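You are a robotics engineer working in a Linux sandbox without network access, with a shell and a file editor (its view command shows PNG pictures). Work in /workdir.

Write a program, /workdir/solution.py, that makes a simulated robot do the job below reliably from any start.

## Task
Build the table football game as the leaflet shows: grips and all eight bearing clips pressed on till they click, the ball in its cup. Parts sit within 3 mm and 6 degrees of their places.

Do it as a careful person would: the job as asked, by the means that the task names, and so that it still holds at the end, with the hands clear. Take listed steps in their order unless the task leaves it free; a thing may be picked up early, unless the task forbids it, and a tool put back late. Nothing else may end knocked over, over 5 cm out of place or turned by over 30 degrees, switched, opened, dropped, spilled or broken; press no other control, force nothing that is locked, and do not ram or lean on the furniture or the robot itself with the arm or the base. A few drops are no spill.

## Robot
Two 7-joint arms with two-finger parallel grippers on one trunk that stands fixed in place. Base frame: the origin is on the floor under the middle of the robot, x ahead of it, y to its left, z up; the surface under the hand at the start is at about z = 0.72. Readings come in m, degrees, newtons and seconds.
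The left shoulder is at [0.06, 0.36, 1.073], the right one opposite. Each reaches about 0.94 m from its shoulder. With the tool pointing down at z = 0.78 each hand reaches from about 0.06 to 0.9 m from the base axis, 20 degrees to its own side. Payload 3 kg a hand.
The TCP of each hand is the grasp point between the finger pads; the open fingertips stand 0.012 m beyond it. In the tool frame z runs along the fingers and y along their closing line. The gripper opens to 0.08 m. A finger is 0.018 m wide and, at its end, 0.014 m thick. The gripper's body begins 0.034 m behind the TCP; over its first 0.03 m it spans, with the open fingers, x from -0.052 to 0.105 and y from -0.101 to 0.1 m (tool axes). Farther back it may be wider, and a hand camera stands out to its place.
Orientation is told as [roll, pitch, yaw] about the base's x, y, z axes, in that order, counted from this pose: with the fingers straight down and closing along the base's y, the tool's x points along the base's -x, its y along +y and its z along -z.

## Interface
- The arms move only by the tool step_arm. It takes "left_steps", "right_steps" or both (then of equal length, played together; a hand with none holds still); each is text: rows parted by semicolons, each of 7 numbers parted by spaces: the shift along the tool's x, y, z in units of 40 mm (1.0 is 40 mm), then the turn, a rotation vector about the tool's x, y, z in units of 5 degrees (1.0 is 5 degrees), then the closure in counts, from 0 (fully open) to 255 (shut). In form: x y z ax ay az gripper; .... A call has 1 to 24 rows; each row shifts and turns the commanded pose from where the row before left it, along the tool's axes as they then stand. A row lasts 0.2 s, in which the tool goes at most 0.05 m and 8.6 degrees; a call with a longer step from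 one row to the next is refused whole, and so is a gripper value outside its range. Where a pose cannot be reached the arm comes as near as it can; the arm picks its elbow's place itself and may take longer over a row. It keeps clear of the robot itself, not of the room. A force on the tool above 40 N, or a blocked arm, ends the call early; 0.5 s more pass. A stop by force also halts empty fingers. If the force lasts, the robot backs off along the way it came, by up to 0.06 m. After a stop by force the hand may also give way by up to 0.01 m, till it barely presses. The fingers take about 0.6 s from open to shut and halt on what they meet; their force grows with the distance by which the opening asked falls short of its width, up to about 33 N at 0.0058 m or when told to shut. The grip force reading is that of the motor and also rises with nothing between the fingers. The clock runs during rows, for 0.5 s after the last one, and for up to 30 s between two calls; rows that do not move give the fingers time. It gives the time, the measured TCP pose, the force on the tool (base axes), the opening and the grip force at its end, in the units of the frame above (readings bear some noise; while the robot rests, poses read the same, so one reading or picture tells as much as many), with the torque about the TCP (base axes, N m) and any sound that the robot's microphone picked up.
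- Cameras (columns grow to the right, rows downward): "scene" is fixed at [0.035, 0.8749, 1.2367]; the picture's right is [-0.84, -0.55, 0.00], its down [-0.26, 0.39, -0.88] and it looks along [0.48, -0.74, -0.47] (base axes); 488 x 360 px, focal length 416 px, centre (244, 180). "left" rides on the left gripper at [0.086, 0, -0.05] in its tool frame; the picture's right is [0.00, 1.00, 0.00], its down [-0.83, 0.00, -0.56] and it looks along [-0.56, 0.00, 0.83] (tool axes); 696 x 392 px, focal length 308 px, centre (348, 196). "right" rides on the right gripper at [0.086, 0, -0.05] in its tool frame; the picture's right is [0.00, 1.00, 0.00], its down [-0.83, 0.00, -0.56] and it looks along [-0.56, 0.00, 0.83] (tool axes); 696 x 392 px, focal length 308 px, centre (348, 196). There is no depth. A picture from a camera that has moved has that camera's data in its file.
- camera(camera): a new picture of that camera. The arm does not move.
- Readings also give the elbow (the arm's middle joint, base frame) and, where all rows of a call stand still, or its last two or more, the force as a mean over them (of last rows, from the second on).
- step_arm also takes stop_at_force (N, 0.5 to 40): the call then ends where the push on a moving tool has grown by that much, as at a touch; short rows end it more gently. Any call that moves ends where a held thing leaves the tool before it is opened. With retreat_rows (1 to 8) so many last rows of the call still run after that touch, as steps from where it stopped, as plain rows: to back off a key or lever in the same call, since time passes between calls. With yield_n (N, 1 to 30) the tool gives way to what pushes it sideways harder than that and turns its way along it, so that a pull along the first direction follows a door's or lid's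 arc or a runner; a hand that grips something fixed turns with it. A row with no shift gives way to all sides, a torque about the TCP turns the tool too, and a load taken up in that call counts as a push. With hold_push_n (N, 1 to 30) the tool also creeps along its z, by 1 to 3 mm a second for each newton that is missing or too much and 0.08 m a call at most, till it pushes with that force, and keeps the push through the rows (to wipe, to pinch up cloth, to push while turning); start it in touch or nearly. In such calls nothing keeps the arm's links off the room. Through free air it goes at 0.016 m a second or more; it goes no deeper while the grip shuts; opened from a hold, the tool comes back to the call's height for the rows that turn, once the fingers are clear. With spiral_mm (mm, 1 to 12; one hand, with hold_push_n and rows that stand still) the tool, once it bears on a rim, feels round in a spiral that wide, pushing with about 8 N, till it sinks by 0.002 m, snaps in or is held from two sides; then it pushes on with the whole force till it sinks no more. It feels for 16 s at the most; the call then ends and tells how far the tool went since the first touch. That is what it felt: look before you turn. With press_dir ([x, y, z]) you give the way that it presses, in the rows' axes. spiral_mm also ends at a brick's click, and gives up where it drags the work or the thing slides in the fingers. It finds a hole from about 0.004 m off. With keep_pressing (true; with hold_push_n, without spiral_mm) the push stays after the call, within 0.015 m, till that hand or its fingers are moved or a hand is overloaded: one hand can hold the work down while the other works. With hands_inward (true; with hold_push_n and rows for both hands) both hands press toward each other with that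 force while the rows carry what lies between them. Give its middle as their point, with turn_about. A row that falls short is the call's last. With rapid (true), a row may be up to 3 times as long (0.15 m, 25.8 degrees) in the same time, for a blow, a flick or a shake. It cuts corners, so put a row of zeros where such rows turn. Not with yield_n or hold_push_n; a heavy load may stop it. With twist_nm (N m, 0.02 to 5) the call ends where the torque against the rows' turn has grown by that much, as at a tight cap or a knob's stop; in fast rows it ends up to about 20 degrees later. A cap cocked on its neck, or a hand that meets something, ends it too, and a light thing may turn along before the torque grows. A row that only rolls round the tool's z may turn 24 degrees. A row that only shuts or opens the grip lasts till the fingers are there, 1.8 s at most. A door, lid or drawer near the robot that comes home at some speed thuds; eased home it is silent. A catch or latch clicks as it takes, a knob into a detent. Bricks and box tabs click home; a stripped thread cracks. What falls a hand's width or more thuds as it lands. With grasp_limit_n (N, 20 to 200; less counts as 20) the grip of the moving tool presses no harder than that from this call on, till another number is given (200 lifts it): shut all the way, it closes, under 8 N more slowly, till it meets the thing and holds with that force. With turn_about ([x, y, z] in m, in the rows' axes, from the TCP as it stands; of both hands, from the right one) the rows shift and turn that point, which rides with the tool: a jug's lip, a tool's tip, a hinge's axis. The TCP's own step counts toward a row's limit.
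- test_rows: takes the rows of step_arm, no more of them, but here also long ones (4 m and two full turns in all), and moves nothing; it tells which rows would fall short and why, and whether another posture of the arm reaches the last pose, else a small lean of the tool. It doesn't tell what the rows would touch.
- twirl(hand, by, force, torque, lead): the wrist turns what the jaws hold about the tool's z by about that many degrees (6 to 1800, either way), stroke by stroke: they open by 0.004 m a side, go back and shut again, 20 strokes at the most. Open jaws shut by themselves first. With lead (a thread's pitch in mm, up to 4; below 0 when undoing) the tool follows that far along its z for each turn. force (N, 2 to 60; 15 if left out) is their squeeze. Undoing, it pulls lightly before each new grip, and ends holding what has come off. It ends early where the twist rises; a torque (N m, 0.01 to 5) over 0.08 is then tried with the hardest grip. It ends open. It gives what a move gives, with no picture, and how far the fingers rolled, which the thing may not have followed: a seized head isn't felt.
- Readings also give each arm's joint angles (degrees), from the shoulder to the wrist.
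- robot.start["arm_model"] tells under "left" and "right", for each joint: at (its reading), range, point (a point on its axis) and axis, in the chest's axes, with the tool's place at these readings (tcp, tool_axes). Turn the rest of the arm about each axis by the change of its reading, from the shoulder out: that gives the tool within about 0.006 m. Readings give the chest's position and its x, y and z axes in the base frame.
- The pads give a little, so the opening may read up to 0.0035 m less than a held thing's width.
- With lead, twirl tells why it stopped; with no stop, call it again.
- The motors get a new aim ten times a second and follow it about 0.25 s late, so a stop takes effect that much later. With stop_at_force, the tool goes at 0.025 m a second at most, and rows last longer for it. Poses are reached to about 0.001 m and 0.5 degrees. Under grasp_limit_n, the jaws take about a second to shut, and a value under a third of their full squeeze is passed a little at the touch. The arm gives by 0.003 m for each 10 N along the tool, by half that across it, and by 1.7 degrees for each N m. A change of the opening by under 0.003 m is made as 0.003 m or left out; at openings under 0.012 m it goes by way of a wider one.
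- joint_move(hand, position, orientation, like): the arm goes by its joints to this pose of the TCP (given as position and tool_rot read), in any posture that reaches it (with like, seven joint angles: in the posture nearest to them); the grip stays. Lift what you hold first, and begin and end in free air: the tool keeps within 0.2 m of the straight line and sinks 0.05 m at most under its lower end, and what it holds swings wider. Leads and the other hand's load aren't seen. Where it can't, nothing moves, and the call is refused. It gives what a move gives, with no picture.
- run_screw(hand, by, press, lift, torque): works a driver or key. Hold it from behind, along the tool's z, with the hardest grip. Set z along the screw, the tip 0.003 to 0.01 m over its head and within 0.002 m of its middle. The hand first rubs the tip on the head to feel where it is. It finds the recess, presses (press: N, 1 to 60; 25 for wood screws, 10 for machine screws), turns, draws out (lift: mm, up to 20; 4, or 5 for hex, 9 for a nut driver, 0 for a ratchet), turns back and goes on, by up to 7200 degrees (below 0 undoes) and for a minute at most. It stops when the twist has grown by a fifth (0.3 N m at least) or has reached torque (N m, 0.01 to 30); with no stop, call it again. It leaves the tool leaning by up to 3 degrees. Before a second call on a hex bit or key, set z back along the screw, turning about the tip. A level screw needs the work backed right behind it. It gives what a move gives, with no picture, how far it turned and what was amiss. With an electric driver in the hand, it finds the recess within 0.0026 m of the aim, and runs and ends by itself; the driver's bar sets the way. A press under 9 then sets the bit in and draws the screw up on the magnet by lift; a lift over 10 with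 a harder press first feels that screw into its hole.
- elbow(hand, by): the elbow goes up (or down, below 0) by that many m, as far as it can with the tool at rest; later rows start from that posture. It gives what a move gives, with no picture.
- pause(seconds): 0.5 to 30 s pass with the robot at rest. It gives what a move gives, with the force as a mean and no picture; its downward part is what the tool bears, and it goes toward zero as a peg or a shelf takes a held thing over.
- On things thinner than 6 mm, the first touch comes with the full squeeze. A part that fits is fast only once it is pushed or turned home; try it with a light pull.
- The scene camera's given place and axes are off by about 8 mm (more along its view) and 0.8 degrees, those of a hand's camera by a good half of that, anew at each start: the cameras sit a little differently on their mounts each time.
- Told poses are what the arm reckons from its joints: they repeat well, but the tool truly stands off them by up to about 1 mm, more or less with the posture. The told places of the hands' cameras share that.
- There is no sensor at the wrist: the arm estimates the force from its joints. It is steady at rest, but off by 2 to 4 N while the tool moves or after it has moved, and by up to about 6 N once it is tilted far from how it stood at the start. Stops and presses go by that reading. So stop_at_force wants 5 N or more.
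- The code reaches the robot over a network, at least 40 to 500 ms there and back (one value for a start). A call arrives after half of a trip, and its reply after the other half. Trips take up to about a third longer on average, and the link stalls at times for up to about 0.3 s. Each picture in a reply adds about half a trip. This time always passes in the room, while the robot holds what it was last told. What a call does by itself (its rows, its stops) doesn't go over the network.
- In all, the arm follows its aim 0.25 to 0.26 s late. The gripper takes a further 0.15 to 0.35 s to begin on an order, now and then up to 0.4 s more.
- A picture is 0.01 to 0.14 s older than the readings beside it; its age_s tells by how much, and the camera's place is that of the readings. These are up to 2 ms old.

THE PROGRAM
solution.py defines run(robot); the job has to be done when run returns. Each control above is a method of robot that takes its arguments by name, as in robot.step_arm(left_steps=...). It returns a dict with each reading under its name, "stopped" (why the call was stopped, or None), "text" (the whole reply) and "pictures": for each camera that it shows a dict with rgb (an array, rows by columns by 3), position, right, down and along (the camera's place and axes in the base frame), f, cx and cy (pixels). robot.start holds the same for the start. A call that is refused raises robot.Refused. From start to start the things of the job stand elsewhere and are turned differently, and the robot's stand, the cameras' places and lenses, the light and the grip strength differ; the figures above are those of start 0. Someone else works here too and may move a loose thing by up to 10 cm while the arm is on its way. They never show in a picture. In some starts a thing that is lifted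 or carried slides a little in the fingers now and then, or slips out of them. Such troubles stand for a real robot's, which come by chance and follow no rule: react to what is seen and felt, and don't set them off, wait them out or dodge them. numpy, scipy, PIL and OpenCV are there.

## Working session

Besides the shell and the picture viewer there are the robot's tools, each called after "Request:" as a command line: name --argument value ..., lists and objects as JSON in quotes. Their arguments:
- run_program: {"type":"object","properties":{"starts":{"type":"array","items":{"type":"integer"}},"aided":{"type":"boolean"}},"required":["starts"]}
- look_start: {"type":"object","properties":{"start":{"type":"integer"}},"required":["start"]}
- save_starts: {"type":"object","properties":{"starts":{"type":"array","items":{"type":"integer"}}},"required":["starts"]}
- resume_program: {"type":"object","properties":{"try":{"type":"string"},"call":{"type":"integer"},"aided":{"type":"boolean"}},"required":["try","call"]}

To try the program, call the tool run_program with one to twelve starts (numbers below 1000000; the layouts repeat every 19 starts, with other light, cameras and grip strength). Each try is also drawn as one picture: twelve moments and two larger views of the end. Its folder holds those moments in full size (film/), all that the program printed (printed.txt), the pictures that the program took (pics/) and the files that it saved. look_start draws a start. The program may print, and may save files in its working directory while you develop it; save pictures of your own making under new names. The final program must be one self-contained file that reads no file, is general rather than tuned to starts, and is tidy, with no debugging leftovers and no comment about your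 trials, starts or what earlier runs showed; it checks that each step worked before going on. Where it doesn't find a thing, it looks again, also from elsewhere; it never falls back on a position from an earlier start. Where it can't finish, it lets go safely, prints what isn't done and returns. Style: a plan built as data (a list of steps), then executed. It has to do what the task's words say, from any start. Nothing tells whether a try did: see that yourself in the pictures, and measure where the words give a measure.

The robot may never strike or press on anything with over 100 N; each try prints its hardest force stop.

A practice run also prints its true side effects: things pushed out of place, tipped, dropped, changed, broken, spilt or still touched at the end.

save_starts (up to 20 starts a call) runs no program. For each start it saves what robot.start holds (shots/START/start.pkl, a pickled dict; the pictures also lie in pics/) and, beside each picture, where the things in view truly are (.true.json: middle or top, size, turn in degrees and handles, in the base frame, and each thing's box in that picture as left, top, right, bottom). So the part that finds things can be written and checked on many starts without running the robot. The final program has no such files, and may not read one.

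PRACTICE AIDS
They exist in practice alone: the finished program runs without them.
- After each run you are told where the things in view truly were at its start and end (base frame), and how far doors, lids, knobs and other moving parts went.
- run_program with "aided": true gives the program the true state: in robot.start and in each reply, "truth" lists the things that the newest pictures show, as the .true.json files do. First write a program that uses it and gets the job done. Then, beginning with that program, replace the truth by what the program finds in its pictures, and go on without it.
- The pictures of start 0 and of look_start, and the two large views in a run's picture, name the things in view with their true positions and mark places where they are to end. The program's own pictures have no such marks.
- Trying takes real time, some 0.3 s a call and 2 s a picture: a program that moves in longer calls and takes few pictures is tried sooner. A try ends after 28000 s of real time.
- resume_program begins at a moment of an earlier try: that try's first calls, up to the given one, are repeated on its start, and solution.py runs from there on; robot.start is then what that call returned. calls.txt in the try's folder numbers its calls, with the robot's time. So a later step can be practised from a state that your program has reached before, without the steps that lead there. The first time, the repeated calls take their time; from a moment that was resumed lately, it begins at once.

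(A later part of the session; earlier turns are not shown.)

```bash
cd /workdir; ls dev dev/parts; wc -l dev/parts/*; cat dev/parts/a_*.py dev/parts/b_*.py
```

```text
dev:
__pycache__
arm.py
base.py
base2.py
bias.py
build.sh
ctx.sh
drive.py
ed.py
enters.py
fitdims.py
fitframe.py
fitrod.py
harness.py
loads.py
mont.py
off.py
parts
parts_v021
sol.py
t_cal.py
t_cmd.py
t_find.py
t_inhand.py
t_leaf.py
t_plan.py
t_plan0.py
top.py
tr.sh
vis.py

dev/parts:
a_geometry.py
b_models.py
c_vision.py
d_find.py
e_arm.py
f_grasps.py
g_shop.py
h_handling.py
i_builder.py
j_plan.py
z_debug.py
   94 dev/parts/a_geometry.py
  201 dev/parts/b_models.py
  275 dev/parts/c_vision.py
  260 dev/parts/d_find.py
  234 dev/parts/e_arm.py
  101 dev/parts/f_grasps.py
  237 dev/parts/g_shop.py
  202 dev/parts/h_handling.py
  223 dev/parts/i_builder.py
   40 dev/parts/j_plan.py
    8 dev/parts/z_debug.py
 1875 total
"""Builds the table football game in the leaflet's order: goals, rods, bearing clips, grips, ball.

Every part is a small solid model that is fitted to the hand cameras' pictures. The same models
make a height map against which grasps and paths are checked. Lengths in the models are in mm,
all others in m; poses are 4 x 4 matrices in the base frame unless said otherwise.
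"""
from dataclasses import dataclass
from functools import cache, cached_property
from itertools import product

import cv2
import numpy as np
from scipy.optimize import least_squares
from scipy.spatial.transform import Rotation

MM, DEG = 1e-3, np.pi / 180
TABLE = 0.72
SIDES = {"left": 1, "right": -1}


class Trouble(Exception):
    """An action did not work; the step may be tried again."""


class Refusal(Trouble):
    """The robot has refused a call; nothing has moved."""


# ---------------------------------------------------------------- poses

def pose(position=(0, 0, 0), rotation=np.eye(3)):
    T = np.eye(4)
    T[:3, :3], T[:3, 3] = rotation, position
    return T


def shift(x=0.0, y=0.0, z=0.0):
    return pose((x, y, z))


def raised(T, by):
    return shift(z=by) @ T


def turn(axes, *degrees):
    angles = degrees if len(degrees) > 1 else degrees[0]
    return pose(rotation=Rotation.from_euler(axes, angles, degrees=True).as_matrix())


def inv(T):
    return pose(-T[:3, :3].T @ T[:3, 3], T[:3, :3].T)


def at(T, points):
    return np.asarray(points, float) @ T[:3, :3].T + T[:3, 3]


def nudge(six):
    """The pose of a shift and a rotation vector."""
    return pose(six[:3], Rotation.from_rotvec(six[3:]).as_matrix())


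def twist(T):
    return np.r_[T[:3, 3], Rotation.from_matrix(T[:3, :3]).as_rotvec()]


def gap(A, B):
    """Distance (m) and angle (degrees) between two poses."""
    six = twist(inv(A) @ B)
    return np.linalg.norm(six[:3]), np.linalg.norm(six[3:]) / DEG


def heading(T):
    return np.arctan2(T[1, 0] - T[0, 1], T[0, 0] + T[1, 1]) / DEG


def levelled(T):
    """A pose as if it stood flat on the table."""
    return shift(*T[:2, 3], TABLE) @ turn("z", heading(T))


def about(point, R):
    """The turn R about a point."""
    return pose(point) @ R @ pose(-np.asarray(point))


DOWN = turn("y", 180)
RESTS = [np.eye(4), turn("x", 90), turn("x", -90), turn("y", 90), turn("y", -90), turn("x", 180)]


def tool(position, yaw=0.0, pitch=0.0):
    return pose(position) @ turn("z", yaw) @ turn("y", pitch) @ DOWN


# ---------------------------------------------------------------- solid models

# The edges of what is "shiny" (steel, goal posts) are not used for fitting.
PAINTS = {"table": (125, 130, 128), "wood": (185, 150, 100), "green": (35, 105, 45), "red": (170, 35, 42),
          "blue": (40, 72, 160), "black": (40, 40, 43), "white": (215, 215, 212), "shiny": (170, 172, 176)}
PAINT = {name: number for number, name in enumerate(PAINTS)}
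RGB = np.array(list(PAINTS.values()), float)


class Solid:
    """The convex body between two like polygons."""

    def __init__(self, first, second, paint):
        a, b = np.array(first, float) * MM, np.array(second, float) * MM
        a_next, b_next, n = np.roll(a, -1, 0), np.roll(b, -1, 0), len(a)
        self.paint = PAINT[paint]
        self.points = np.vstack([a, b])
        self.middle = self.points.mean(0)
        self.radius = np.linalg.norm(self.points - self.middle, axis=1).max()
        lids = [np.cross(p[1] - p[0], p[2] - p[0]) for p in (a, b)]
        normals, on_face = np.vstack([np.cross(a_next - a, b - a), *lids]), np.vstack([a, a[0], b[0]])
        outward = np.sign(((on_face - self.middle) * normals).sum(1))
        self.normals = normals * (outward / np.linalg.norm(normals, axis=1))[:, None]
        self.offsets = (self.normals * on_face).sum(1)
        self.edges = np.vstack([np.stack(ends, 1) for ends in ((a, a_next), (b, b_next), (a, b))])
        k = np.arange(n)
        self.edge_faces = np.c_[np.tile(k, 3), np.r_[np.full(n, n), np.full(n, n + 1), (k - 1) % n]]


class Shape:
    """Solids, a floor whose own edges are not to be seen, and white lines on that floor."""

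    def __init__(self, solids, floor=(), lines=(), middle=None):
        lines = np.array(lines, float).reshape(-1, 2, 3) * MM
        aside = np.cross([0, 0, 1], np.diff(lines, axis=1))
        aside *= 1.1 * MM / np.linalg.norm(aside, axis=2, keepdims=True)
        borders = np.vstack([lines + aside, (lines - aside)[:, ::-1]])
        self.solids = [*solids, *floor]
        self.points = np.vstack([s.points for s in solids])
        self.middle = (self.points.min(0) + self.points.max(0)) / 2 if middle is None else middle
        self.edges = np.vstack([s.edges for s in solids] + [borders])
        self.edge_normals = np.vstack([s.normals[s.edge_faces] for s in solids]
                                      + [np.tile([0, 0, 1.0], (len(borders), 2, 1))])
        self.is_line = np.arange(len(self.edges)) >= len(self.edges) - len(borders)

    def resting(self, R, place, level=TABLE):
        """The pose at which it is turned by R, has its middle over a place and its lowest point on a level."""
        x, y, _ = at(R, self.middle)
        return shift(place[0] - x, place[1] - y, level - at(R, self.points)[:, 2].min()) @ R


def rectangle(x0, x1, y0, y1, z):
    return [(x0, y0, z), (x1, y0, z), (x1, y1, z), (x0, y1, z)]


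def box(x0, x1, y0, y1, z0, z1, paint):
    return Solid(rectangle(x0, x1, y0, y1, z0), rectangle(x0, x1, y0, y1, z1), paint)


def drum(axis, start, end, radius, paint, centre=(0, 0), sides=16, end_radius=None):
    """A prism or cone along an axis (0, 1 or 2); the radius is that across its flats."""
    angles = (np.arange(sides) + 0.5) * 2 * np.pi / sides
    unit = np.c_[np.cos(angles), np.sin(angles)] / np.cos(np.pi / sides) ** (1 if sides <= 8 else 0.5)
    return Solid(np.insert(centre + radius * unit, axis, start, axis=1),
                 np.insert(centre + (end_radius or radius) * unit, axis, end, axis=1), paint)


SLOTS = {("keeper", "red"): -100, ("striker", "blue"): -34, ("striker", "red"): 34, ("keeper", "blue"): 100}
MEN = {"keeper": (0,), "striker": (-33, 33)}
WALL, WALL_TOP, ROD_LEVEL, CAP_END, BARE_END = 91, 77.6, 61.5, -123, 149


def frame_model():
    """x runs to the blue end, y to the wall with the cup, z up from the table."""
    solids = [box(-173, 173, -97, 97, 0, 12.7, "wood"), drum(2, WALL_TOP, 86, 12.4, "black", (0, WALL), 20)]
    floor = [box(-135.3, 135.3, -85, 85, 12.7, 15.7, "green")]
    angles = np.linspace(0, 2 * np.pi, 41)
    circle = 28.2 * np.c_[np.cos(angles), np.sin(angles)]
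    lines = [((0, -80.9), (0, 80.9)), *zip(circle[:-1], circle[1:])]
    for y in (-1, 1):
        solids.append(box(-147, 147, y * 85.03, y * 97.03, 12.7, 58.5, "wood"))
        for half, low, high in ((3.64, 58.5, 66.7), (7.17, 66.7, WALL_TOP)):
            cuts = [-147, *(slot + k * half for slot in SLOTS.values() for k in (-1, 1)), 147]
            solids += [box(a, b, y * 85.03, y * 97.03, low, high, "wood") for a, b in zip(cuts[::2], cuts[1::2])]
        lines.append(((-132.9, y * 80.9), (132.9, y * 80.9)))
    for x, team in ((-1, "red"), (1, "blue")):
        solids.append(box(x * 169.6, x * 173, -29.8, 29.8, 12.7, 20.4, team))
        floor.append(box(x * 91, x * 131.8, -45.8, 45.8, 15.7, 15.72, team))
        lines.append(((x * 89.9, -46.9), (x * 89.9, 46.9)))
        for y in (-1, 1):
            solids += [box(x * 135.3, x * 147, y * 29.8, y * 85, 12.7, 65.4, team),
                       box(x * 147, x * 173, y * 29.8, y * 33.5, 12.7, 20.4, team)]
            lines += [((x * 89.9, y * 46.9), (x * 132.9, y * 46.9)), ((x * 132.9, y * 50), (x * 132.9, y * 80.9))]
    return Shape(solids, floor, [[(*end, 15.75) for end in line] for line in lines])


def rack_model():
    return Shape([box(-50, 50, -100, 100, 0, 4.3, "wood"),
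                  *(box(-50, 50, y * 83.4, y * 93, 4.3, 52, "wood") for y in (-1, 1)),
                  *(box(a, b, y * 83.4, y * 93, 52, 59, "wood")
                    for y in (-1, 1) for a, b in ((-50, -33.6), (-26.4, 26.4), (33.6, 50)))])


def rod_model(men, team):
    """y runs along the axis to the bare end, z to the men's heads."""
    solids = [drum(1, CAP_END + 6.7, BARE_END, 3, "shiny", sides=12), drum(1, CAP_END, CAP_END + 6.7, 5, "black"),
              *(drum(1, y - 5, y + 5, 6.8, "black") for y in (-58.2, 58.2))]
    for y in men:
        solids += [box(-5.4, 5.4, y - 8.6, y + 8.6, -12, 9.5, team), box(-2.4, 2.4, y - 3.8, y + 3.8, -35.3, -21.6, team),
                   box(-4.3, 4.3, y - 6.3, y + 6.3, -21.6, -12, "white"), box(-3.4, 3.4, y - 6.2, y + 6.2, -43, -35.3, "black"),
                   drum(2, 9.5, 16.5, 5.3, "white", (0, y), 10), drum(2, 16.5, 20, 5.3, "white", (0, y), 10, 2)]
    return Shape(solids, middle=np.zeros(3))


def goal_model(team):
    """The mouth faces +x."""
    return Shape([box(-16.5, 12.7, -28.8, 28.8, 44, 47.6, team), box(-16.5, -13.7, -26.1, 26.1, 0, 44, team),
                  *(box(-16.5, 12.7, y * 26.1, y * 28.8, 0, 44, team) for y in (-1, 1)),
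                  *(box(12.7, 16.5, y * 25, y * 28.8, 0, 44, "shiny") for y in (-1, 1)),
                  box(12.7, 16.5, -28.8, 28.8, 44, 47.6, "shiny")])


def clip_model():
    """x runs along the wall that it straddles."""
    return Shape([box(-13, 13, -9.4, 9.4, 11, 17, "black"), box(-6.75, 6.75, -6.2, 6.2, 0, 11, "black"),
                  Solid(rectangle(-13, 13, -9.4, 9.4, 17), rectangle(-12, 12, -8.4, 8.4, 18), "black"),
                  *(box(-13, 13, y * 6.6, y * 9.4, 0, 11, "black") for y in (-1, 1))])


def grip_model(team):
    """The bore opens toward -y."""
    return Shape([drum(1, -28, 24, 10, team, sides=8), drum(1, 24, 28, 10, team, sides=8, end_radius=8)])


def ball_model():
    angles = np.radians(np.linspace(-80, 80, 9))
    heights, radii = 10.05 * np.sin(angles), 10.05 * np.cos(angles)
    return Shape([drum(2, heights[k], heights[k + 1], radii[k], "white", end_radius=radii[k + 1]) for k in range(8)])


def leaflet_model():
    """A board that leans back from its lower edge, in strips for the height map."""
    return Shape([Solid(rectangle(0.5 * w, 0.5 * w + 20, -213, 213, 0), rectangle(0.5 * w, 0.5 * w + 20, -213, 213, 0.866 * w + 9), "white")
                  for w in range(0, 307, 10)])


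@cache
def model(kind, team=""):
    if kind in MEN:
        return rod_model(MEN[kind], team)
    if kind == "ring":
        return Shape([drum(2, 0, 8.4, 12.4, "black", sides=20)])
    if team:
        return {"goal": goal_model, "grip": grip_model}[kind](team)
    return {"frame": frame_model, "rack": rack_model, "clip": clip_model, "ball": ball_model,
            "leaflet": leaflet_model}[kind]()


def fingers_model(opening):
    """A generous hull of the fingers, in the tool frame."""
    inner = opening / MM / 2
    return Shape([Solid(rectangle(-10, 10, y * inner, y * (inner + 17), 13),
                        rectangle(-14, 14, y * inner, y * (inner + 36), -40), "black") for y in (-1, 1)])


@dataclass(eq=False)
class Thing:
    """score tells how well it fits the pictures, lead how strongly they speak against its being turned end for end.

    A doubtful thing may have toppled, and has not been looked at closely since.
    """
    kind: str
    team: str
    T: np.ndarray
    score: float = 0.0
    lead: float = 0.0
    doubtful: bool = False

    @property
    def shape(self):
        return model(self.kind, self.team)

    @property
    def middle(self):
        return at(self.T, self.shape.middle)

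    @property
    def rest(self):
        """The index in RESTS of the side that it lies on."""
        return int(np.argmax([rest[2, :3] @ self.T[2, :3] for rest in RESTS]))

    def flat(self):
        """Its pose if it lay flat on the table."""
        rest = RESTS[self.rest]
        return self.shape.resting(turn("z", heading(self.T @ inv(rest))) @ rest, self.middle)


def scene_of(things):
    return [(thing.shape, thing.T) for thing in things]
```

```bash
cd /workdir; cat dev/parts/c_*.py
```

```text
# ---------------------------------------------------------------- pictures

def ramp(values, low, high):
    return np.clip((values - low) / (high - low), 0, 1)


def cast(scene, eye, rays):
    """Depth, paint and normal where each ray first meets the scene, a list of (shape, pose)."""
    depth, paint, normal = np.full(len(rays), np.inf), np.zeros(len(rays), int), np.zeros((len(rays), 3))
    length = np.linalg.norm(rays, axis=1)
    for shape, T in scene:
        origin, ways = at(inv(T), eye), rays @ T[:3, :3]
        for solid in shape.solids:
            to_middle = solid.middle - origin
            near = np.flatnonzero(to_middle @ to_middle - (ways @ to_middle / length) ** 2 < solid.radius ** 2)
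            if not len(near):
                continue
            slope = ways[near] @ solid.normals.T
            meets = (solid.offsets - solid.normals @ origin) / np.where(np.abs(slope) < 1e-12, 1e-12, slope)
            entries = np.where(slope < 0, meets, -np.inf)
            entry = entries.max(1)
            hit = (entry > 0) & (entry < np.where(slope >= 0, meets, np.inf).min(1)) & (entry < depth[near])
            depth[near[hit]], paint[near[hit]] = entry[hit], solid.paint
            normal[near[hit]] = solid.normals[entries[hit].argmax(1)] @ T[:3, :3].T
    return depth, paint, normal


@dataclass
class Outline:
    """Points of a model's visible edges: in the model, in the picture, and how the picture agrees."""
    points: np.ndarray
    pixels: np.ndarray
    normals: np.ndarray
    paints: np.ndarray
    offsets: np.ndarray = None
    strength: np.ndarray = None


class View:
    """One picture of a hand camera."""

    def __init__(self, picture, mount_error, hand):
        self.image = picture["rgb"].astype(np.float32)
        self.size = np.array(self.image.shape[1::-1])
        self.f, self.centre = picture["f"], np.array([picture["cx"], picture["cy"]]) - 0.5
        axes = Rotation.from_matrix(np.c_[picture["right"], picture["down"], picture["along"]])
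        self.told = pose(picture["position"], axes.as_matrix())
        self.T = self.told @ mount_error
        self.hand = hand

    @property
    def eye(self):
        return self.T[:3, 3]

    def project(self, points):
        seen = at(inv(self.T), points)
        return self.centre + self.f * seen[..., :2] / np.maximum(seen[..., 2:], 0.01), seen[..., 2]

    def rays(self, pixels):
        flat = (np.reshape(pixels, (-1, 2)) - self.centre) / self.f
        return np.c_[flat, np.ones(len(flat))] @ self.T[:3, :3].T

    def on_level(self, pixels, z):
        rays = self.rays(pixels)
        return self.eye + rays * ((z - self.eye[2]) / np.minimum(rays[:, 2], -1e-3))[:, None]

    def inside(self, pixels, margin=3):
        return ((pixels > margin) & (pixels < self.size - 1 - margin)).all(-1)

    def sample(self, pixels):
        pixels = pixels.astype(np.float32)
        return cv2.remap(self.image, pixels[..., 0], pixels[..., 1], cv2.INTER_LINEAR, borderMode=cv2.BORDER_REPLICATE)

    def paint(self, canvas, scene, corner=(0, 0), scale=1):
        """Draws the scene's paint numbers, far solids first."""
        solids = [(solid, T) for shape, T in scene for solid in shape.solids]
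        solids.sort(key=lambda item: at(item[1], item[0].middle)[2])
        for solid, T in solids:
            pixels, depth = self.project(at(T, solid.points))
            if depth.max() > 0.01:
                hull = cv2.convexHull(np.round(16 * (pixels - corner) / scale).astype(np.int32))
                cv2.fillConvexPoly(canvas, hull, solid.paint, shift=4)
        return canvas

    def painted(self, scene):
        return self.paint(np.zeros(self.size[::-1], np.uint8), scene)

    def covered(self, scene):
        return self.painted(scene) > 0

    @cached_property
    def colours(self):
        """For each paint, how much every pixel looks like it (0 to 1)."""
        logs = np.log(cv2.GaussianBlur(self.image, (0, 0), 0.8) + 8)
        warm, cold, light = logs[..., 0] - logs[..., 1], logs[..., 2] - logs[..., 1], logs.mean(2)
        plain = (np.abs(warm) < 0.3) & (np.abs(cold) < 0.18) & (light > np.median(light) - 0.3)
        warm, cold = warm - np.median(warm[plain]), cold - np.median(cold[plain])
        maps = {"red": ramp(warm + 0.7 * np.minimum(cold, 0), 0.25, 0.5), "blue": ramp(cold, 0.18, 0.36),
                "green": ramp(np.minimum(-warm, -cold), 0.12, 0.32)}
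        maps["wood"] = ramp(warm - cold, 0.2, 0.36) * ramp(warm, 0, 0.08) * (1 - maps["red"])
        grey = 1 - np.maximum.reduce(list(maps.values()))
        level = np.median(light[plain])
        maps["vivid"] = (1 - grey) * (logs.max(2) > level)
        small = cv2.resize((45 * np.where(grey > 0.5, light, level)).astype(np.uint8), None, fx=0.25, fy=0.25)
        width = int(np.clip(0.011 * self.f / (self.eye[2] - TABLE), 5, 30))
        ground = cv2.resize(cv2.medianBlur(small, 2 * width + 1), tuple(self.size)) / np.float32(45)
        maps["black"] = grey * ramp(ground - light, 0.12, 0.36)
        maps["white"] = grey * ramp(light - ground, 0.04, 0.2)
        return maps

    @cached_property
    def slopes(self):
        """Which way the picture changes at each pixel; about of unit length on a sharp edge."""
        light = cv2.GaussianBlur(np.log(self.image + 8).mean(2), (0, 0), 0.8)
        slopes = np.dstack([cv2.Sobel(light, -1, *order) / 8 for order in ((1, 0), (0, 1))])
        return slopes / (cv2.dilate(np.linalg.norm(slopes, axis=2), np.ones((3, 3))) + 0.025)[..., None]

    def outline(self, shape, T, others, spacing=3.0, creases=False):
        """The colour borders and painted lines that this view should show of a shape."""
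        facing = np.einsum("ekj,ej->ek", shape.edge_normals, at(inv(T), self.eye) - shape.edges[:, 0]) > 0
        sharp = (shape.edge_normals[:, 0] * shape.edge_normals[:, 1]).sum(1) < 0.9
        ends, depth = self.project(at(T, shape.edges))
        spans = shape.edges[:, 1] - shape.edges[:, 0]
        length = np.minimum(np.linalg.norm(spans, axis=1) * self.f / np.maximum(depth.mean(1), 0.06),
                            np.linalg.norm(ends[:, 1] - ends[:, 0], axis=1))
        shown = facing.any(1) & (sharp | ~facing.all(1) | shape.is_line) & (depth.max(1) > 0.03) & (length > 1)
        counts = np.where(shown, np.maximum(1, length // spacing), 0).astype(int)
        edge = np.repeat(np.arange(len(counts)), counts)
        share = (np.arange(len(edge)) - np.repeat(np.cumsum(counts) - counts, counts) + 0.5) / counts[edge]
        points = shape.edges[edge, 0] + spans[edge] * share[:, None]
        pixels, depth = self.project(at(T, points))
        keep = (depth > 0.03) & self.inside(pixels)
        edge, points, pixels, depth = edge[keep], points[keep], pixels[keep], depth[keep]
        along = self.project(at(T, points + 1e-3 * spans[edge]))[0] - pixels
        normals = along[:, ::-1] * [-1, 1] / (np.linalg.norm(along, axis=1, keepdims=True) + 1e-12)

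        def beside(scene, *steps):
            hits = cast(scene, self.eye, self.rays(np.vstack([pixels + step * normals for step in steps])))
            return [values.reshape(len(steps), len(pixels), *values.shape[1:]) for values in hits]

        others = [*others, *self.hand]
        met, paints, faces = beside([(shape, T), *others], 0, -1.3, 1.3)
        visible = (met[0] > depth - 0.6 * MM) & (beside(others, -3, 3)[0].min(0) > depth - 3 * MM)
        border = (paints[1] != paints[2]) & (paints[1:] != PAINT["shiny"]).all(0)
        crease = creases & (paints[1] == paints[2]) & ((faces[1] * faces[2]).sum(1) < 0.75)
        use = visible & (border | crease | shape.is_line[edge])
        paints[1:, shape.is_line[edge]] = [[PAINT["green"]], [PAINT["white"]]]
        return Outline(points[use], pixels[use], normals[use], paints[1:, use].T)

    def search(self, outline, reach):
        """Finds, across each outline point, the nearest edge with the right change of colour."""
        outline.offsets, outline.strength = np.zeros((2, len(outline.points)))
        if not len(outline.points):
            return outline
        steps = np.arange(-np.ceil(reach) - 4, np.ceil(reach) + 4.01, 0.5)
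        grid = outline.pixels[:, None] + steps[:, None] * outline.normals[:, None]
        along = (outline.normals[:, ::-1] * [1, -1])[:, None]
        profile = cv2.GaussianBlur(sum(self.sample(grid + k * along) for k in (-1, 0, 1)) / 3, (5, 1), 1.0)
        change = profile[:, 4:] - profile[:, :-4]
        wanted = RGB[outline.paints[:, 1]] - RGB[outline.paints[:, 0]]
        wanted -= 0.75 * wanted.mean(1, keepdims=True) * (np.ptp(wanted, axis=1) > 40)[:, None]
        size = np.linalg.norm(wanted, axis=1, keepdims=True)
        score = np.where(size > 1, np.einsum("nsc,nc->ns", change, wanted / (size + 1e-9)), np.linalg.norm(change, axis=2))
        # What stands out of its surroundings is a real edge; a shadow's soft border does not.
        crisp = score[:, 5:-5] - np.maximum(score[:, 10:] + score[:, :-10], 0) / 2
        steps, before, here, after = steps[7:-7], score[:, 4:-6], score[:, 5:-5], score[:, 6:-4]
        peak = (here >= before) & (here > after) & (np.abs(steps) <= reach)
        best = np.arange(len(here)), np.where(peak, crisp / (1 + (steps / reach) ** 2), -1e9).argmax(1)
        bend = np.minimum(before[best] - 2 * here[best] + after[best], -1e-6)
        outline.offsets = steps[best[1]] + np.clip(0.25 * (before[best] - after[best]) / bend, -0.5, 0.5)
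        outline.strength = np.where(peak[best], crisp[best], 0)
        return outline


def spread(xy=0.0, z=0.0, tilt=0.0, yaw=0.0):
    """How far (mm, degrees) a pose may be off along and about the base's axes."""
    return np.array([xy * MM, xy * MM, z * MM, tilt * DEG, tilt * DEG, yaw * DEG]) + 1e-6


@dataclass
class Fit:
    T: np.ndarray
    score: float
    count: int
    information: np.ndarray


def fit(views, shape, T, freedom, reaches=(6, 4, 2.5, 2), others=(), pivot=None, creases=False):
    """Moves a shape till its outline lies on the pictures' edges; the score is the share that does.

    freedom holds the likely sizes of the shifts along and the turns about the pivot's axes.
    """
    pivot = pose(T[:3, 3]) if pivot is None else pivot
    local, six = inv(pivot) @ T, np.zeros(6)

    def observe(view, placed, reach):
        found = view.search(view.outline(shape, placed @ local, others, creases=creases), reach)
        points = at(local, found.points)
        seen = at(inv(view.T) @ placed, points)
        slope = np.c_[found.normals, -(found.normals * seen[:, :2]).sum(1) / seen[:, 2]] * view.f / seen[:, 2:]
        slope = slope @ view.T[:3, :3].T
        J = np.c_[slope @ pivot[:3, :3], np.cross(points, slope @ placed[:3, :3])]
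        return J, found.offsets, ramp(found.strength, 4, 10), np.maximum(0, 0.5 * MM * view.f / seen[:, 2] - 0.4)

    for reach in reaches:
        J, offsets, trust, rounding = map(np.concatenate, zip(*(observe(view, pivot @ nudge(six), reach) for view in views)))
        step = np.zeros(6)
        for scale in (reach / 2, reach / 3, reach / 4, reach / 5, reach / 5):
            weights = trust / (1 + ((offsets - J @ step) / scale) ** 2)
            information = J.T @ (J * weights[:, None])
            step = np.linalg.solve(information + np.diag(freedom ** -2.0), J.T @ (weights * offsets) - six / freedom ** 2)
        six += step
    agrees = trust * (1 - ramp(np.abs(offsets - J @ step) - rounding, 0.5, 1.3))
    return Fit(pivot @ nudge(six) @ local, agrees.sum() / (len(agrees) + 2), len(agrees), information)


def scan(view, maps, shape, guesses, reach, grain):
    """Slides each guessed pose over the colour maps by up to reach, in steps of grain (m); gives (score, pose), best first."""
    results = []
    for T in guesses:
        middle = at(T, shape.middle)
        pixel, depth = view.project(middle)
        pixels = np.clip(view.project(at(T, shape.points))[0], -200, view.size + 200)
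        scale = max(1, int(grain * view.f / depth))
        corner, slack = np.floor(pixels.min(0)) - 4 * scale, int(reach * view.f / depth / scale) + 1
        size = (np.ptp(pixels, axis=0) / scale).astype(int) + 10
        stencil = view.paint(np.zeros(size[::-1], np.uint8), [(shape, T)], corner, scale)
        window = np.c_[scale * np.eye(2), corner - slack * scale]
        total = 0
        for name, colour in maps.items():
            inner = (stencil == PAINT[name]).astype(np.float32)
            rim = cv2.dilate(inner, np.ones((5, 5))) - inner
            patch = cv2.warpAffine(colour, window, tuple(size + 2 * slack), flags=cv2.INTER_LINEAR | cv2.WARP_INVERSE_MAP)
            total += cv2.matchTemplate(patch, inner / (inner.sum() + 1) - rim / (rim.sum() + 1), cv2.TM_CCORR) / len(maps)
        if len(shape.solids) < 8:
            edges = view.outline(shape, T, [], max(2, np.ptp(pixels, axis=0).max() / 16), creases=True)
            steps = np.mgrid[-slack:slack + 1, -slack:slack + 1].reshape(2, -1).T[:, ::-1] * scale
            if len(edges.points):
                there = (edges.pixels + steps[:, None]).astype(np.float32)
                slopes = cv2.remap(view.slopes, there, None, cv2.INTER_LINEAR)
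                total = 0.5 * total + (np.einsum("snk,nk->sn", slopes, edges.normals) ** 2).mean(1).reshape(total.shape)
        _, score, _, place = cv2.minMaxLoc(total)
        moved = view.on_level(pixel + (np.array(place) - slack) * scale, middle[2])[0]
        results.append((score, pose(moved - middle) @ T))
    return sorted(results, key=lambda result: -result[0])


def likeness(view, shape, T, others):
    """How many more of a shape's pixels have their colour than lack it."""
    pixels = view.project(at(T, shape.points))[0]
    low, high = np.clip([pixels.min(0), pixels.max(0) + 1], 0, view.size - 1).astype(int)
    grid = np.mgrid[low[0]:high[0], low[1]:high[1]].reshape(2, -1).T
    depth, paints, _ = cast([(shape, T)], view.eye, view.rays(grid))
    paints[depth > cast([*others, *view.hand], view.eye, view.rays(grid))[0]] = PAINT["table"]
    return sum((2 * view.colours[name][tuple(grid[paints == PAINT[name]].T[::-1])] - 1).sum()
               for name in ("red", "blue", "black"))


def bore_evidence(view, T, others):
    """Above 0 where the end of a grip that the view shows agrees with the bore being at -y."""
    end = np.sign(at(inv(T), view.eye)[1])
    face = T @ shift(y=end * 28 * MM)
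    eye = at(inv(face), view.eye)
    distance = np.linalg.norm(eye)
    area = end * eye[1] / distance * (view.f * 3.4 * MM / distance) ** 2
    spots = np.array([(x, 0, z) for x, z in product(np.linspace(-6, 6, 13), repeat=2) if np.hypot(x, z) < 6.6]) * MM
    pixels, depth = view.project(at(face, spots))
    if area < 2 or not view.inside(pixels).all() or (cast([*others, *view.hand], view.eye, view.rays(pixels))[0] < depth).any():
        return 0.0
    light = np.log(view.sample(pixels[None])[0].max(1) + 8)
    middle = np.linalg.norm(spots, axis=1) < 3.1 * MM
    dip = np.percentile(light[~middle], 40) - np.percentile(light[middle], 20)
    return -end * np.clip(dip - 0.12, -0.1, 0.2) * 10 * area
```

```bash
cd /workdir; cat dev/parts/d_*.py
```

```text
# ---------------------------------------------------------------- finding things

FLAT = spread(xy=8, yaw=20)

# Per paint: the kinds that a blob of it may be, the blob's area in mm^2, and the maps that the scan uses.
BLOBS = [("wood", ["rack"], 3000, 40000),
         ("red", ["goal", "grip"], 400, 9000), ("blue", ["goal", "grip"], 400, 9000),
         ("black", ["clip", "ring"], 150, 3500), ("white", ["ball"], 100, 900)]
YAWS = {"frame": range(0, 360, 6), "rack": range(0, 180, 6), "ring": [0], "ball": [0], **dict.fromkeys(MEN, range(0, 180, 10))}
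TWO_WAYS = {"goal", "grip", *MEN}


def blobs(view, colour, least, most, bridge=5):
    """Middle pixel and radius (m) of the patches of a colour map."""
    mask = cv2.morphologyEx((colour > 0.5).astype(np.uint8), cv2.MORPH_OPEN, np.ones((3, 3)))
    count, _, stats, middles = cv2.connectedComponentsWithStats(cv2.morphologyEx(mask, cv2.MORPH_CLOSE, np.ones((bridge, bridge))))
    for middle, area in zip(middles[1:], stats[1:, cv2.CC_STAT_AREA]):
        depth = view.project(view.on_level(middle, TABLE + 0.015)[0])[1]
        area *= (depth / view.f / MM) ** 2
        if depth < 0.65 and least < area < most:
            yield middle, np.sqrt(area / np.pi) * MM


def best_guesses(view, maps, pixel, radius, kind, team, rests=RESTS[:1], height=0.0):
    """The three poses of one kind of thing that cover a blob best, if any does; its middle is at least at a height."""
    shape, guesses = model(kind, team), []
    for rest, yaw in product(rests, YAWS.get(kind, range(0, 180, 15))):
        T = shape.resting(turn("z", yaw) @ rest, (0, 0))
        middle = at(T, shape.middle)
        guesses.append(pose(view.on_level(pixel, max(middle[2], height))[0] - middle) @ T)
    reach, grain = (0.05, 0.002) if kind in MEN else (0.8 * radius, radius / 17)
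    ranked = scan(view, maps, shape, guesses, reach, grain)
    ranked = scan(view, maps, shape, [T for _, T in ranked[:4]], reach / 4, grain)
    return [T for score, T in ranked[:3] if score > 0.25]


def find_frame(view, fitted=()):
    """The frame's pose in a picture, or None; fitted holds what is built in, in the frame's axes."""
    free = ~view.covered(view.hand)
    maps = {name: view.colours[name] * free for name in ("green", "red", "blue")}
    results = [fit([view], model("frame"), T, spread(10, 6, 0.6, 8), (16, 12, 8, 5, 3, 2),
                   [(thing.shape, T @ thing.T) for thing in fitted])
               for pixel, radius in blobs(view, maps["green"], 3000, 60000, 15)
               for T in best_guesses(view, maps, pixel, 0.11, "frame", "")[:2]]
    best = max(results, key=lambda result: result.score, default=None)
    if best and best.score > 0.45 and best.count > 200:
        return levelled(best.T)
    return None


def identify(view, maps, pixel, radius, kind, team, others):
    """The best pose of one kind of thing at a blob."""
    tries = best_guesses(view, maps, pixel, radius, kind, team)
    if kind in TWO_WAYS:
        tries += [T @ turn("z", 180) for T in tries[:1]]
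    reaches = (12, 8, 5, 3, 2) if radius > 0.04 else (5, 3, 2)
    results = [fit([view], model(kind, team), T, FLAT, reaches, others) for T in tries]
    return max((Thing(kind, team, result.T, result.score * min(1, result.count / 12)) for result in results),
               key=lambda thing: thing.score, default=Thing(kind, team, np.eye(4)))


def rods_in(rack, views, others):
    """The rods that lie in a rack."""
    for x in (-30 * MM, 30 * MM):
        place = rack.T @ shift(x, 0, 55.1 * MM)
        view = max(views, key=lambda view: len(view.outline(model("striker", "red"), place, others).points))
        fits = {name: fit([view], model(*name), place, spread(xy=4, z=1, yaw=1), (8, 5, 3, 2), others) for name in SLOTS}
        name = max(fits, key=lambda name: likeness(view, model(*name), fits[name].T, others))
        rod = Thing(*name, fits[name].T)
        if confirm(rod, views, others) > 0.5:
            yield rod


def confirm(thing, views, others):
    """Refines a thing's pose, turns it the right way round and scores it, by the views that show it best."""
    views = [view for view in views if view.inside(view.project(thing.middle)[0], 10)]

    def fits(T):
        return [fit([view], thing.shape, T, spread(xy=3, yaw=4), (7, 4, 3, 2), others) for view in views]

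    def weight(view, result):
        return evidence(view, Thing(thing.kind, thing.team, result.T), others)

    results = fits(thing.T)
    if thing.kind in TWO_WAYS:
        turned = fits(thing.T @ turn("z", 180))
        thing.lead += sum(weight(view, one) - weight(view, other)
                          for view, one, other in zip(views, results, turned) if max(one.score, other.score) > 0.45)
        if thing.lead < 0:
            thing.T, thing.lead, results = thing.T @ turn("z", 180), -thing.lead, turned
    results.sort(key=lambda result: -result.score * result.count ** 0.5)
    results = [result for result in results if result.count > 15][:4]
    if results:
        thing.T, thing.score = results[0].T, np.mean([result.score for result in results])
    return thing.score


def find_things(views, known, wanted, witnesses=()):
    """New things of the wanted kinds; known is the scene so far, witnesses are further views."""
    found = []
    for (paint, kinds, least, most), view in product(BLOBS, views):
        kinds = [kind for kind in kinds if kind in wanted]
        if not kinds:
            continue
        others = known + scene_of(found)
        free = 1 - cv2.dilate(view.covered(others + view.hand).astype(np.float32), np.ones((5, 5)))
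        maps = {paint: view.colours[paint] * free}
        team = paint if paint in ("red", "blue") else ""
        for pixel, radius in blobs(view, maps[paint], least, most):
            options = [identify(view, maps, pixel, radius, kind, team, others) for kind in kinds]
            options = [thing for thing in options if thing.score > 0.3 and not overlaps(thing, found)]
            for thing in options:
                confirm(thing, [*views, *witnesses], others)
            best = max(options, key=lambda thing: thing.score, default=None)
            if best and best.score > 0.5:
                found.append(best)
                if best.kind == "rack":
                    found += rods_in(best, [*views, *witnesses], others + scene_of([best]))
    return found


# For parts that have fallen: the ways to lie that differ in outline, and the turns that leave the outline much alike.
LYING = {"goal": [[RESTS[k]] for k in (0, 1, 3)], "clip": [[RESTS[k]] for k in (0, 3)],
         "grip": [[RESTS[k]] for k in (0, 1)], "ball": [RESTS[:1]],
         **dict.fromkeys(MEN, [[turn("yx", roll, tilt) for tilt in (0, 14, -14)] for roll in (0, 45, -45, 87, -87)])}
ALIKE = {"goal": [turn(axis, 180) for axis in "xyz"], "clip": [turn("x", angle) for angle in (90, 180, 270)],
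         "ball": [], **dict.fromkeys(("grip", *MEN), [turn("z", 180)])}


def free_fit(views, kind, team, T, reaches, others):
    """A fit in all six directions; what then lies about flat on the table is taken to lie just so."""
    thing = Thing(kind, team, T)
    freedom = spread(6, 6, 0, 0) if kind == "ball" else spread(6, 6, 5, 8)
    thing.T = fit(views, thing.shape, T, freedom, reaches, others, pose(thing.middle)).T
    distance, angle = gap(thing.T @ pose(thing.shape.middle), thing.flat() @ pose(thing.shape.middle))
    if kind not in MEN and distance < 0.005 and angle < 10:
        thing.T, freedom = thing.flat(), FLAT
    result = fit(views, thing.shape, thing.T, freedom, (3, 2), others, pose(thing.middle))
    thing.T, thing.score = result.T, result.score * min(1, result.count / 30)
    return thing


def find_fallen(views, known, kind, team):
    """The likeliest part of one kind that lies in any way and maybe on top of something, or None."""
    paint, options = team or {"clip": "black", "ball": "white"}[kind], []
    least, most = (60, 1500) if kind in MEN else next(sizes for name, _, *sizes in BLOBS if name == paint)
    maps = []
    for view in views:
        painted = view.painted(known)
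        taken = {name: np.float32((painted == PAINT[name]) | view.covered(view.hand)) for name in (paint, "black")[:1 + (kind in MEN)]}
        maps.append({name: view.colours[name] * (1 - cv2.dilate(mask, np.ones((7, 7)))) for name, mask in taken.items()})
    heights = TABLE + np.arange(0.005, 0.11, 0.002)
    for view, own in zip(views, maps):
        for pixel, radius in blobs(view, own[paint], least, most):
            ray = np.vstack([view.on_level(pixel, height) for height in heights])
            if any(np.linalg.norm(ray - thing.middle, axis=1).min() < max(radius, 0.05 * (kind in MEN)) and thing.score > 0.7 for thing in options):
                continue
            votes = sum(cv2.remap(cv2.GaussianBlur(other[paint], (0, 0), 0.5 * radius * view.f / view.project(ray[0])[1]),
                                  np.float32(witness.project(ray)[0][None]), None, cv2.INTER_LINEAR)[0]
                        for witness, other in zip(views, maps) if witness is not view)
            if np.max(votes) > 0.2:
                options += [free_fit(views, kind, team, T, (12, 8, 5, 3), known)
                            for rests, height in product(LYING[kind], (0, heights[votes.argmax()]))
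                            for T in best_guesses(view, own, pixel, radius, kind, team, rests, height)[:1]]
    log('fallen options', sorted((round(float(t.score), 2) for t in options), reverse=True)[:8], len(options))  # DBG
    best = max(options, key=lambda thing: thing.score, default=None)
    if not best or best.score < 0.4:
        return None
    options = [best] + [free_fit(views, kind, team, best.T @ about(best.shape.middle, R), (5, 3), known) for R in ALIKE[kind]]
    weights = [sum(evidence(view, thing, known) for view in views) for thing in options]
    log('alike', [(t.rest, round(float(t.score), 2), round(float(w))) for t, w in zip(options, weights)])  # DBG
    best = options[np.argmax(weights)]
    best.lead = max(weights) - sorted([-np.inf, *weights])[-2]
    return best if best.score > 0.5 else None


def evidence(view, thing, others):
    """A measure by which poses of much the same outline can be compared."""
    if thing.kind == "grip":
        return bore_evidence(view, thing.T, others)
    if thing.kind == "clip":
        result = fit([view], thing.shape, thing.T, spread(xy=1, yaw=1), (3, 2), others, creases=True)
        return result.count * (2 * result.score - 1)
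    return likeness(view, thing.shape, thing.T, others)


def find_edge(views, frame):
    """How far ahead the table begins: the line short of the frame across which the pictures change most."""
    xs, ys = np.meshgrid(np.arange(0.1, frame.T[0, 3] - 0.12, 0.002), np.arange(-0.5, 0.5, 0.01), indexing="ij")
    changes = []
    for view in views:
        pixels, depth = view.project(np.stack([xs, ys, 0 * xs + TABLE], -1))
        logs = np.where(((depth > 0.05) & view.inside(pixels))[..., None], np.log(view.sample(pixels) + 8), np.nan)
        changes.append(np.abs(logs[6:] - logs[:-6]).sum(2))
    changes = np.hstack(changes)
    strength = [np.nanmedian(row) if np.isfinite(row).sum() > 30 else 0 for row in changes]
    return xs[3 + np.argmax(strength), 0]


def overlaps(thing, things):
    radius = np.ptp(thing.shape.points, axis=0)[:2].min()
    return any(np.linalg.norm(thing.middle - other.middle) < 0.8 * radius for other in things)


def calibrate(views, T):
    """How a camera sits on its mount, the frame's pose, and the worst misfit, from views of the frame."""
    x, slack = np.zeros(10), np.diag(spread(xy=0.25, z=0.25, tilt=0.04, yaw=0.04) ** 2)
    prior = np.r_[spread(5, 5, 0.5, 0.5), spread(20, 0.4, 0, 5)[[0, 1, 2, 5]]]

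    def frame_pose(x):
        return pose(x[6:9]) @ T @ turn("z", x[9] / DEG)

    def misfits(x):
        for view, result in zip(views, results):
            expected = view.T @ inv(view.told @ nudge(x[:6])) @ frame_pose(x)
            miss = np.r_[expected[:3, 3] - result.T[:3, 3], twist(expected @ inv(result.T))[3:]]
            yield np.linalg.solve(np.linalg.cholesky(np.linalg.inv(result.information + np.eye(6)) + slack), miss)

    for reaches in ((20, 14, 10, 7, 5, 3), (5, 3, 2, 2)):
        for view in views:
            view.T = view.told @ nudge(x[:6])
        results = [fit([view], model("frame"), frame_pose(x), spread(6, 6, 0.6, 1), reaches) for view in views]
        x = least_squares(lambda x: np.concatenate([*misfits(x), x / prior]), x, loss="soft_l1", x_scale=prior).x
    worst = max(np.abs(miss).max() + 10 * (result.score < 0.45) for miss, result in zip(misfits(x), results))
    return nudge(x[:6]), frame_pose(x), worst


# What is printed on the leaflet: the kind of mark, mm up the board, mm across it, and its weight.
PRINTS = [*(("line", up, np.linspace(-203, 203, 41), 1) for up in (11, 100, 189)),
          *(("line", up, np.linspace(-203, 203, 4), 2) for up in (33, 55, 78, 122, 144, 167)),
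          ("green", 56, (3, -135), 40), ("green", 26, (108,), 20), ("green", 135, (135, 8, -134), 20)]


def find_leaflet(views, known):
    """The pose at which the leaflet's grid and its drawn pitches lie best on the pictures."""
    cell, back, reach = 0.004, 16, 64
    xs, ys = np.meshgrid(np.arange(0.55, 1.4, cell), np.arange(-0.5, 0.5, cell), indexing="ij")
    votes = np.zeros((len(PRINTS), *xs.shape))
    for view in views:
        free = cv2.erode(np.float32(~view.covered(known + view.hand)), np.ones((9, 9)))
        light = np.log(cv2.GaussianBlur(view.image.mean(2), (0, 0), 0.7) + 8)
        lines = ramp(cv2.morphologyEx(light, cv2.MORPH_BLACKHAT, np.ones((5, 5))), 0.03, 0.1)
        maps = {name: cv2.GaussianBlur(marks * free, (0, 0), blur) - cv2.GaussianBlur(marks * free, (0, 0), 4 * blur)
                for name, marks, blur in (("line", lines, 1.2), ("green", view.colours["green"], 6))}
        for row, (name, up, _, weight) in zip(votes, PRINTS):
            pixels = view.project(np.stack([xs, ys, 0 * xs + TABLE + 0.866 * up * MM], -1))[0].astype(np.float32)
            row += weight * cv2.remap(maps[name], pixels, None, cv2.INTER_LINEAR)
    best = Thing("leaflet", "", np.eye(4), -np.inf)
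    for yaw in range(-12, 13):
        total = 0
        for row, (_, up, places, _) in zip(votes, PRINTS):
            for across in places:
                i, j = np.round(at(turn("z", yaw), [0.5 * up * MM, across * MM, 0])[:2] / cell).astype(int) + [back, reach]
                total = total + row[i:i + len(xs) - reach - back, j:j + len(xs[0]) - 2 * reach]
        i, j = np.unravel_index(total.argmax(), total.shape)
        if total[i, j] > best.score:
            best.T, best.score = shift(xs[i + back, 0], ys[0, j + reach], TABLE) @ turn("z", yaw), total[i, j]
    return best
```

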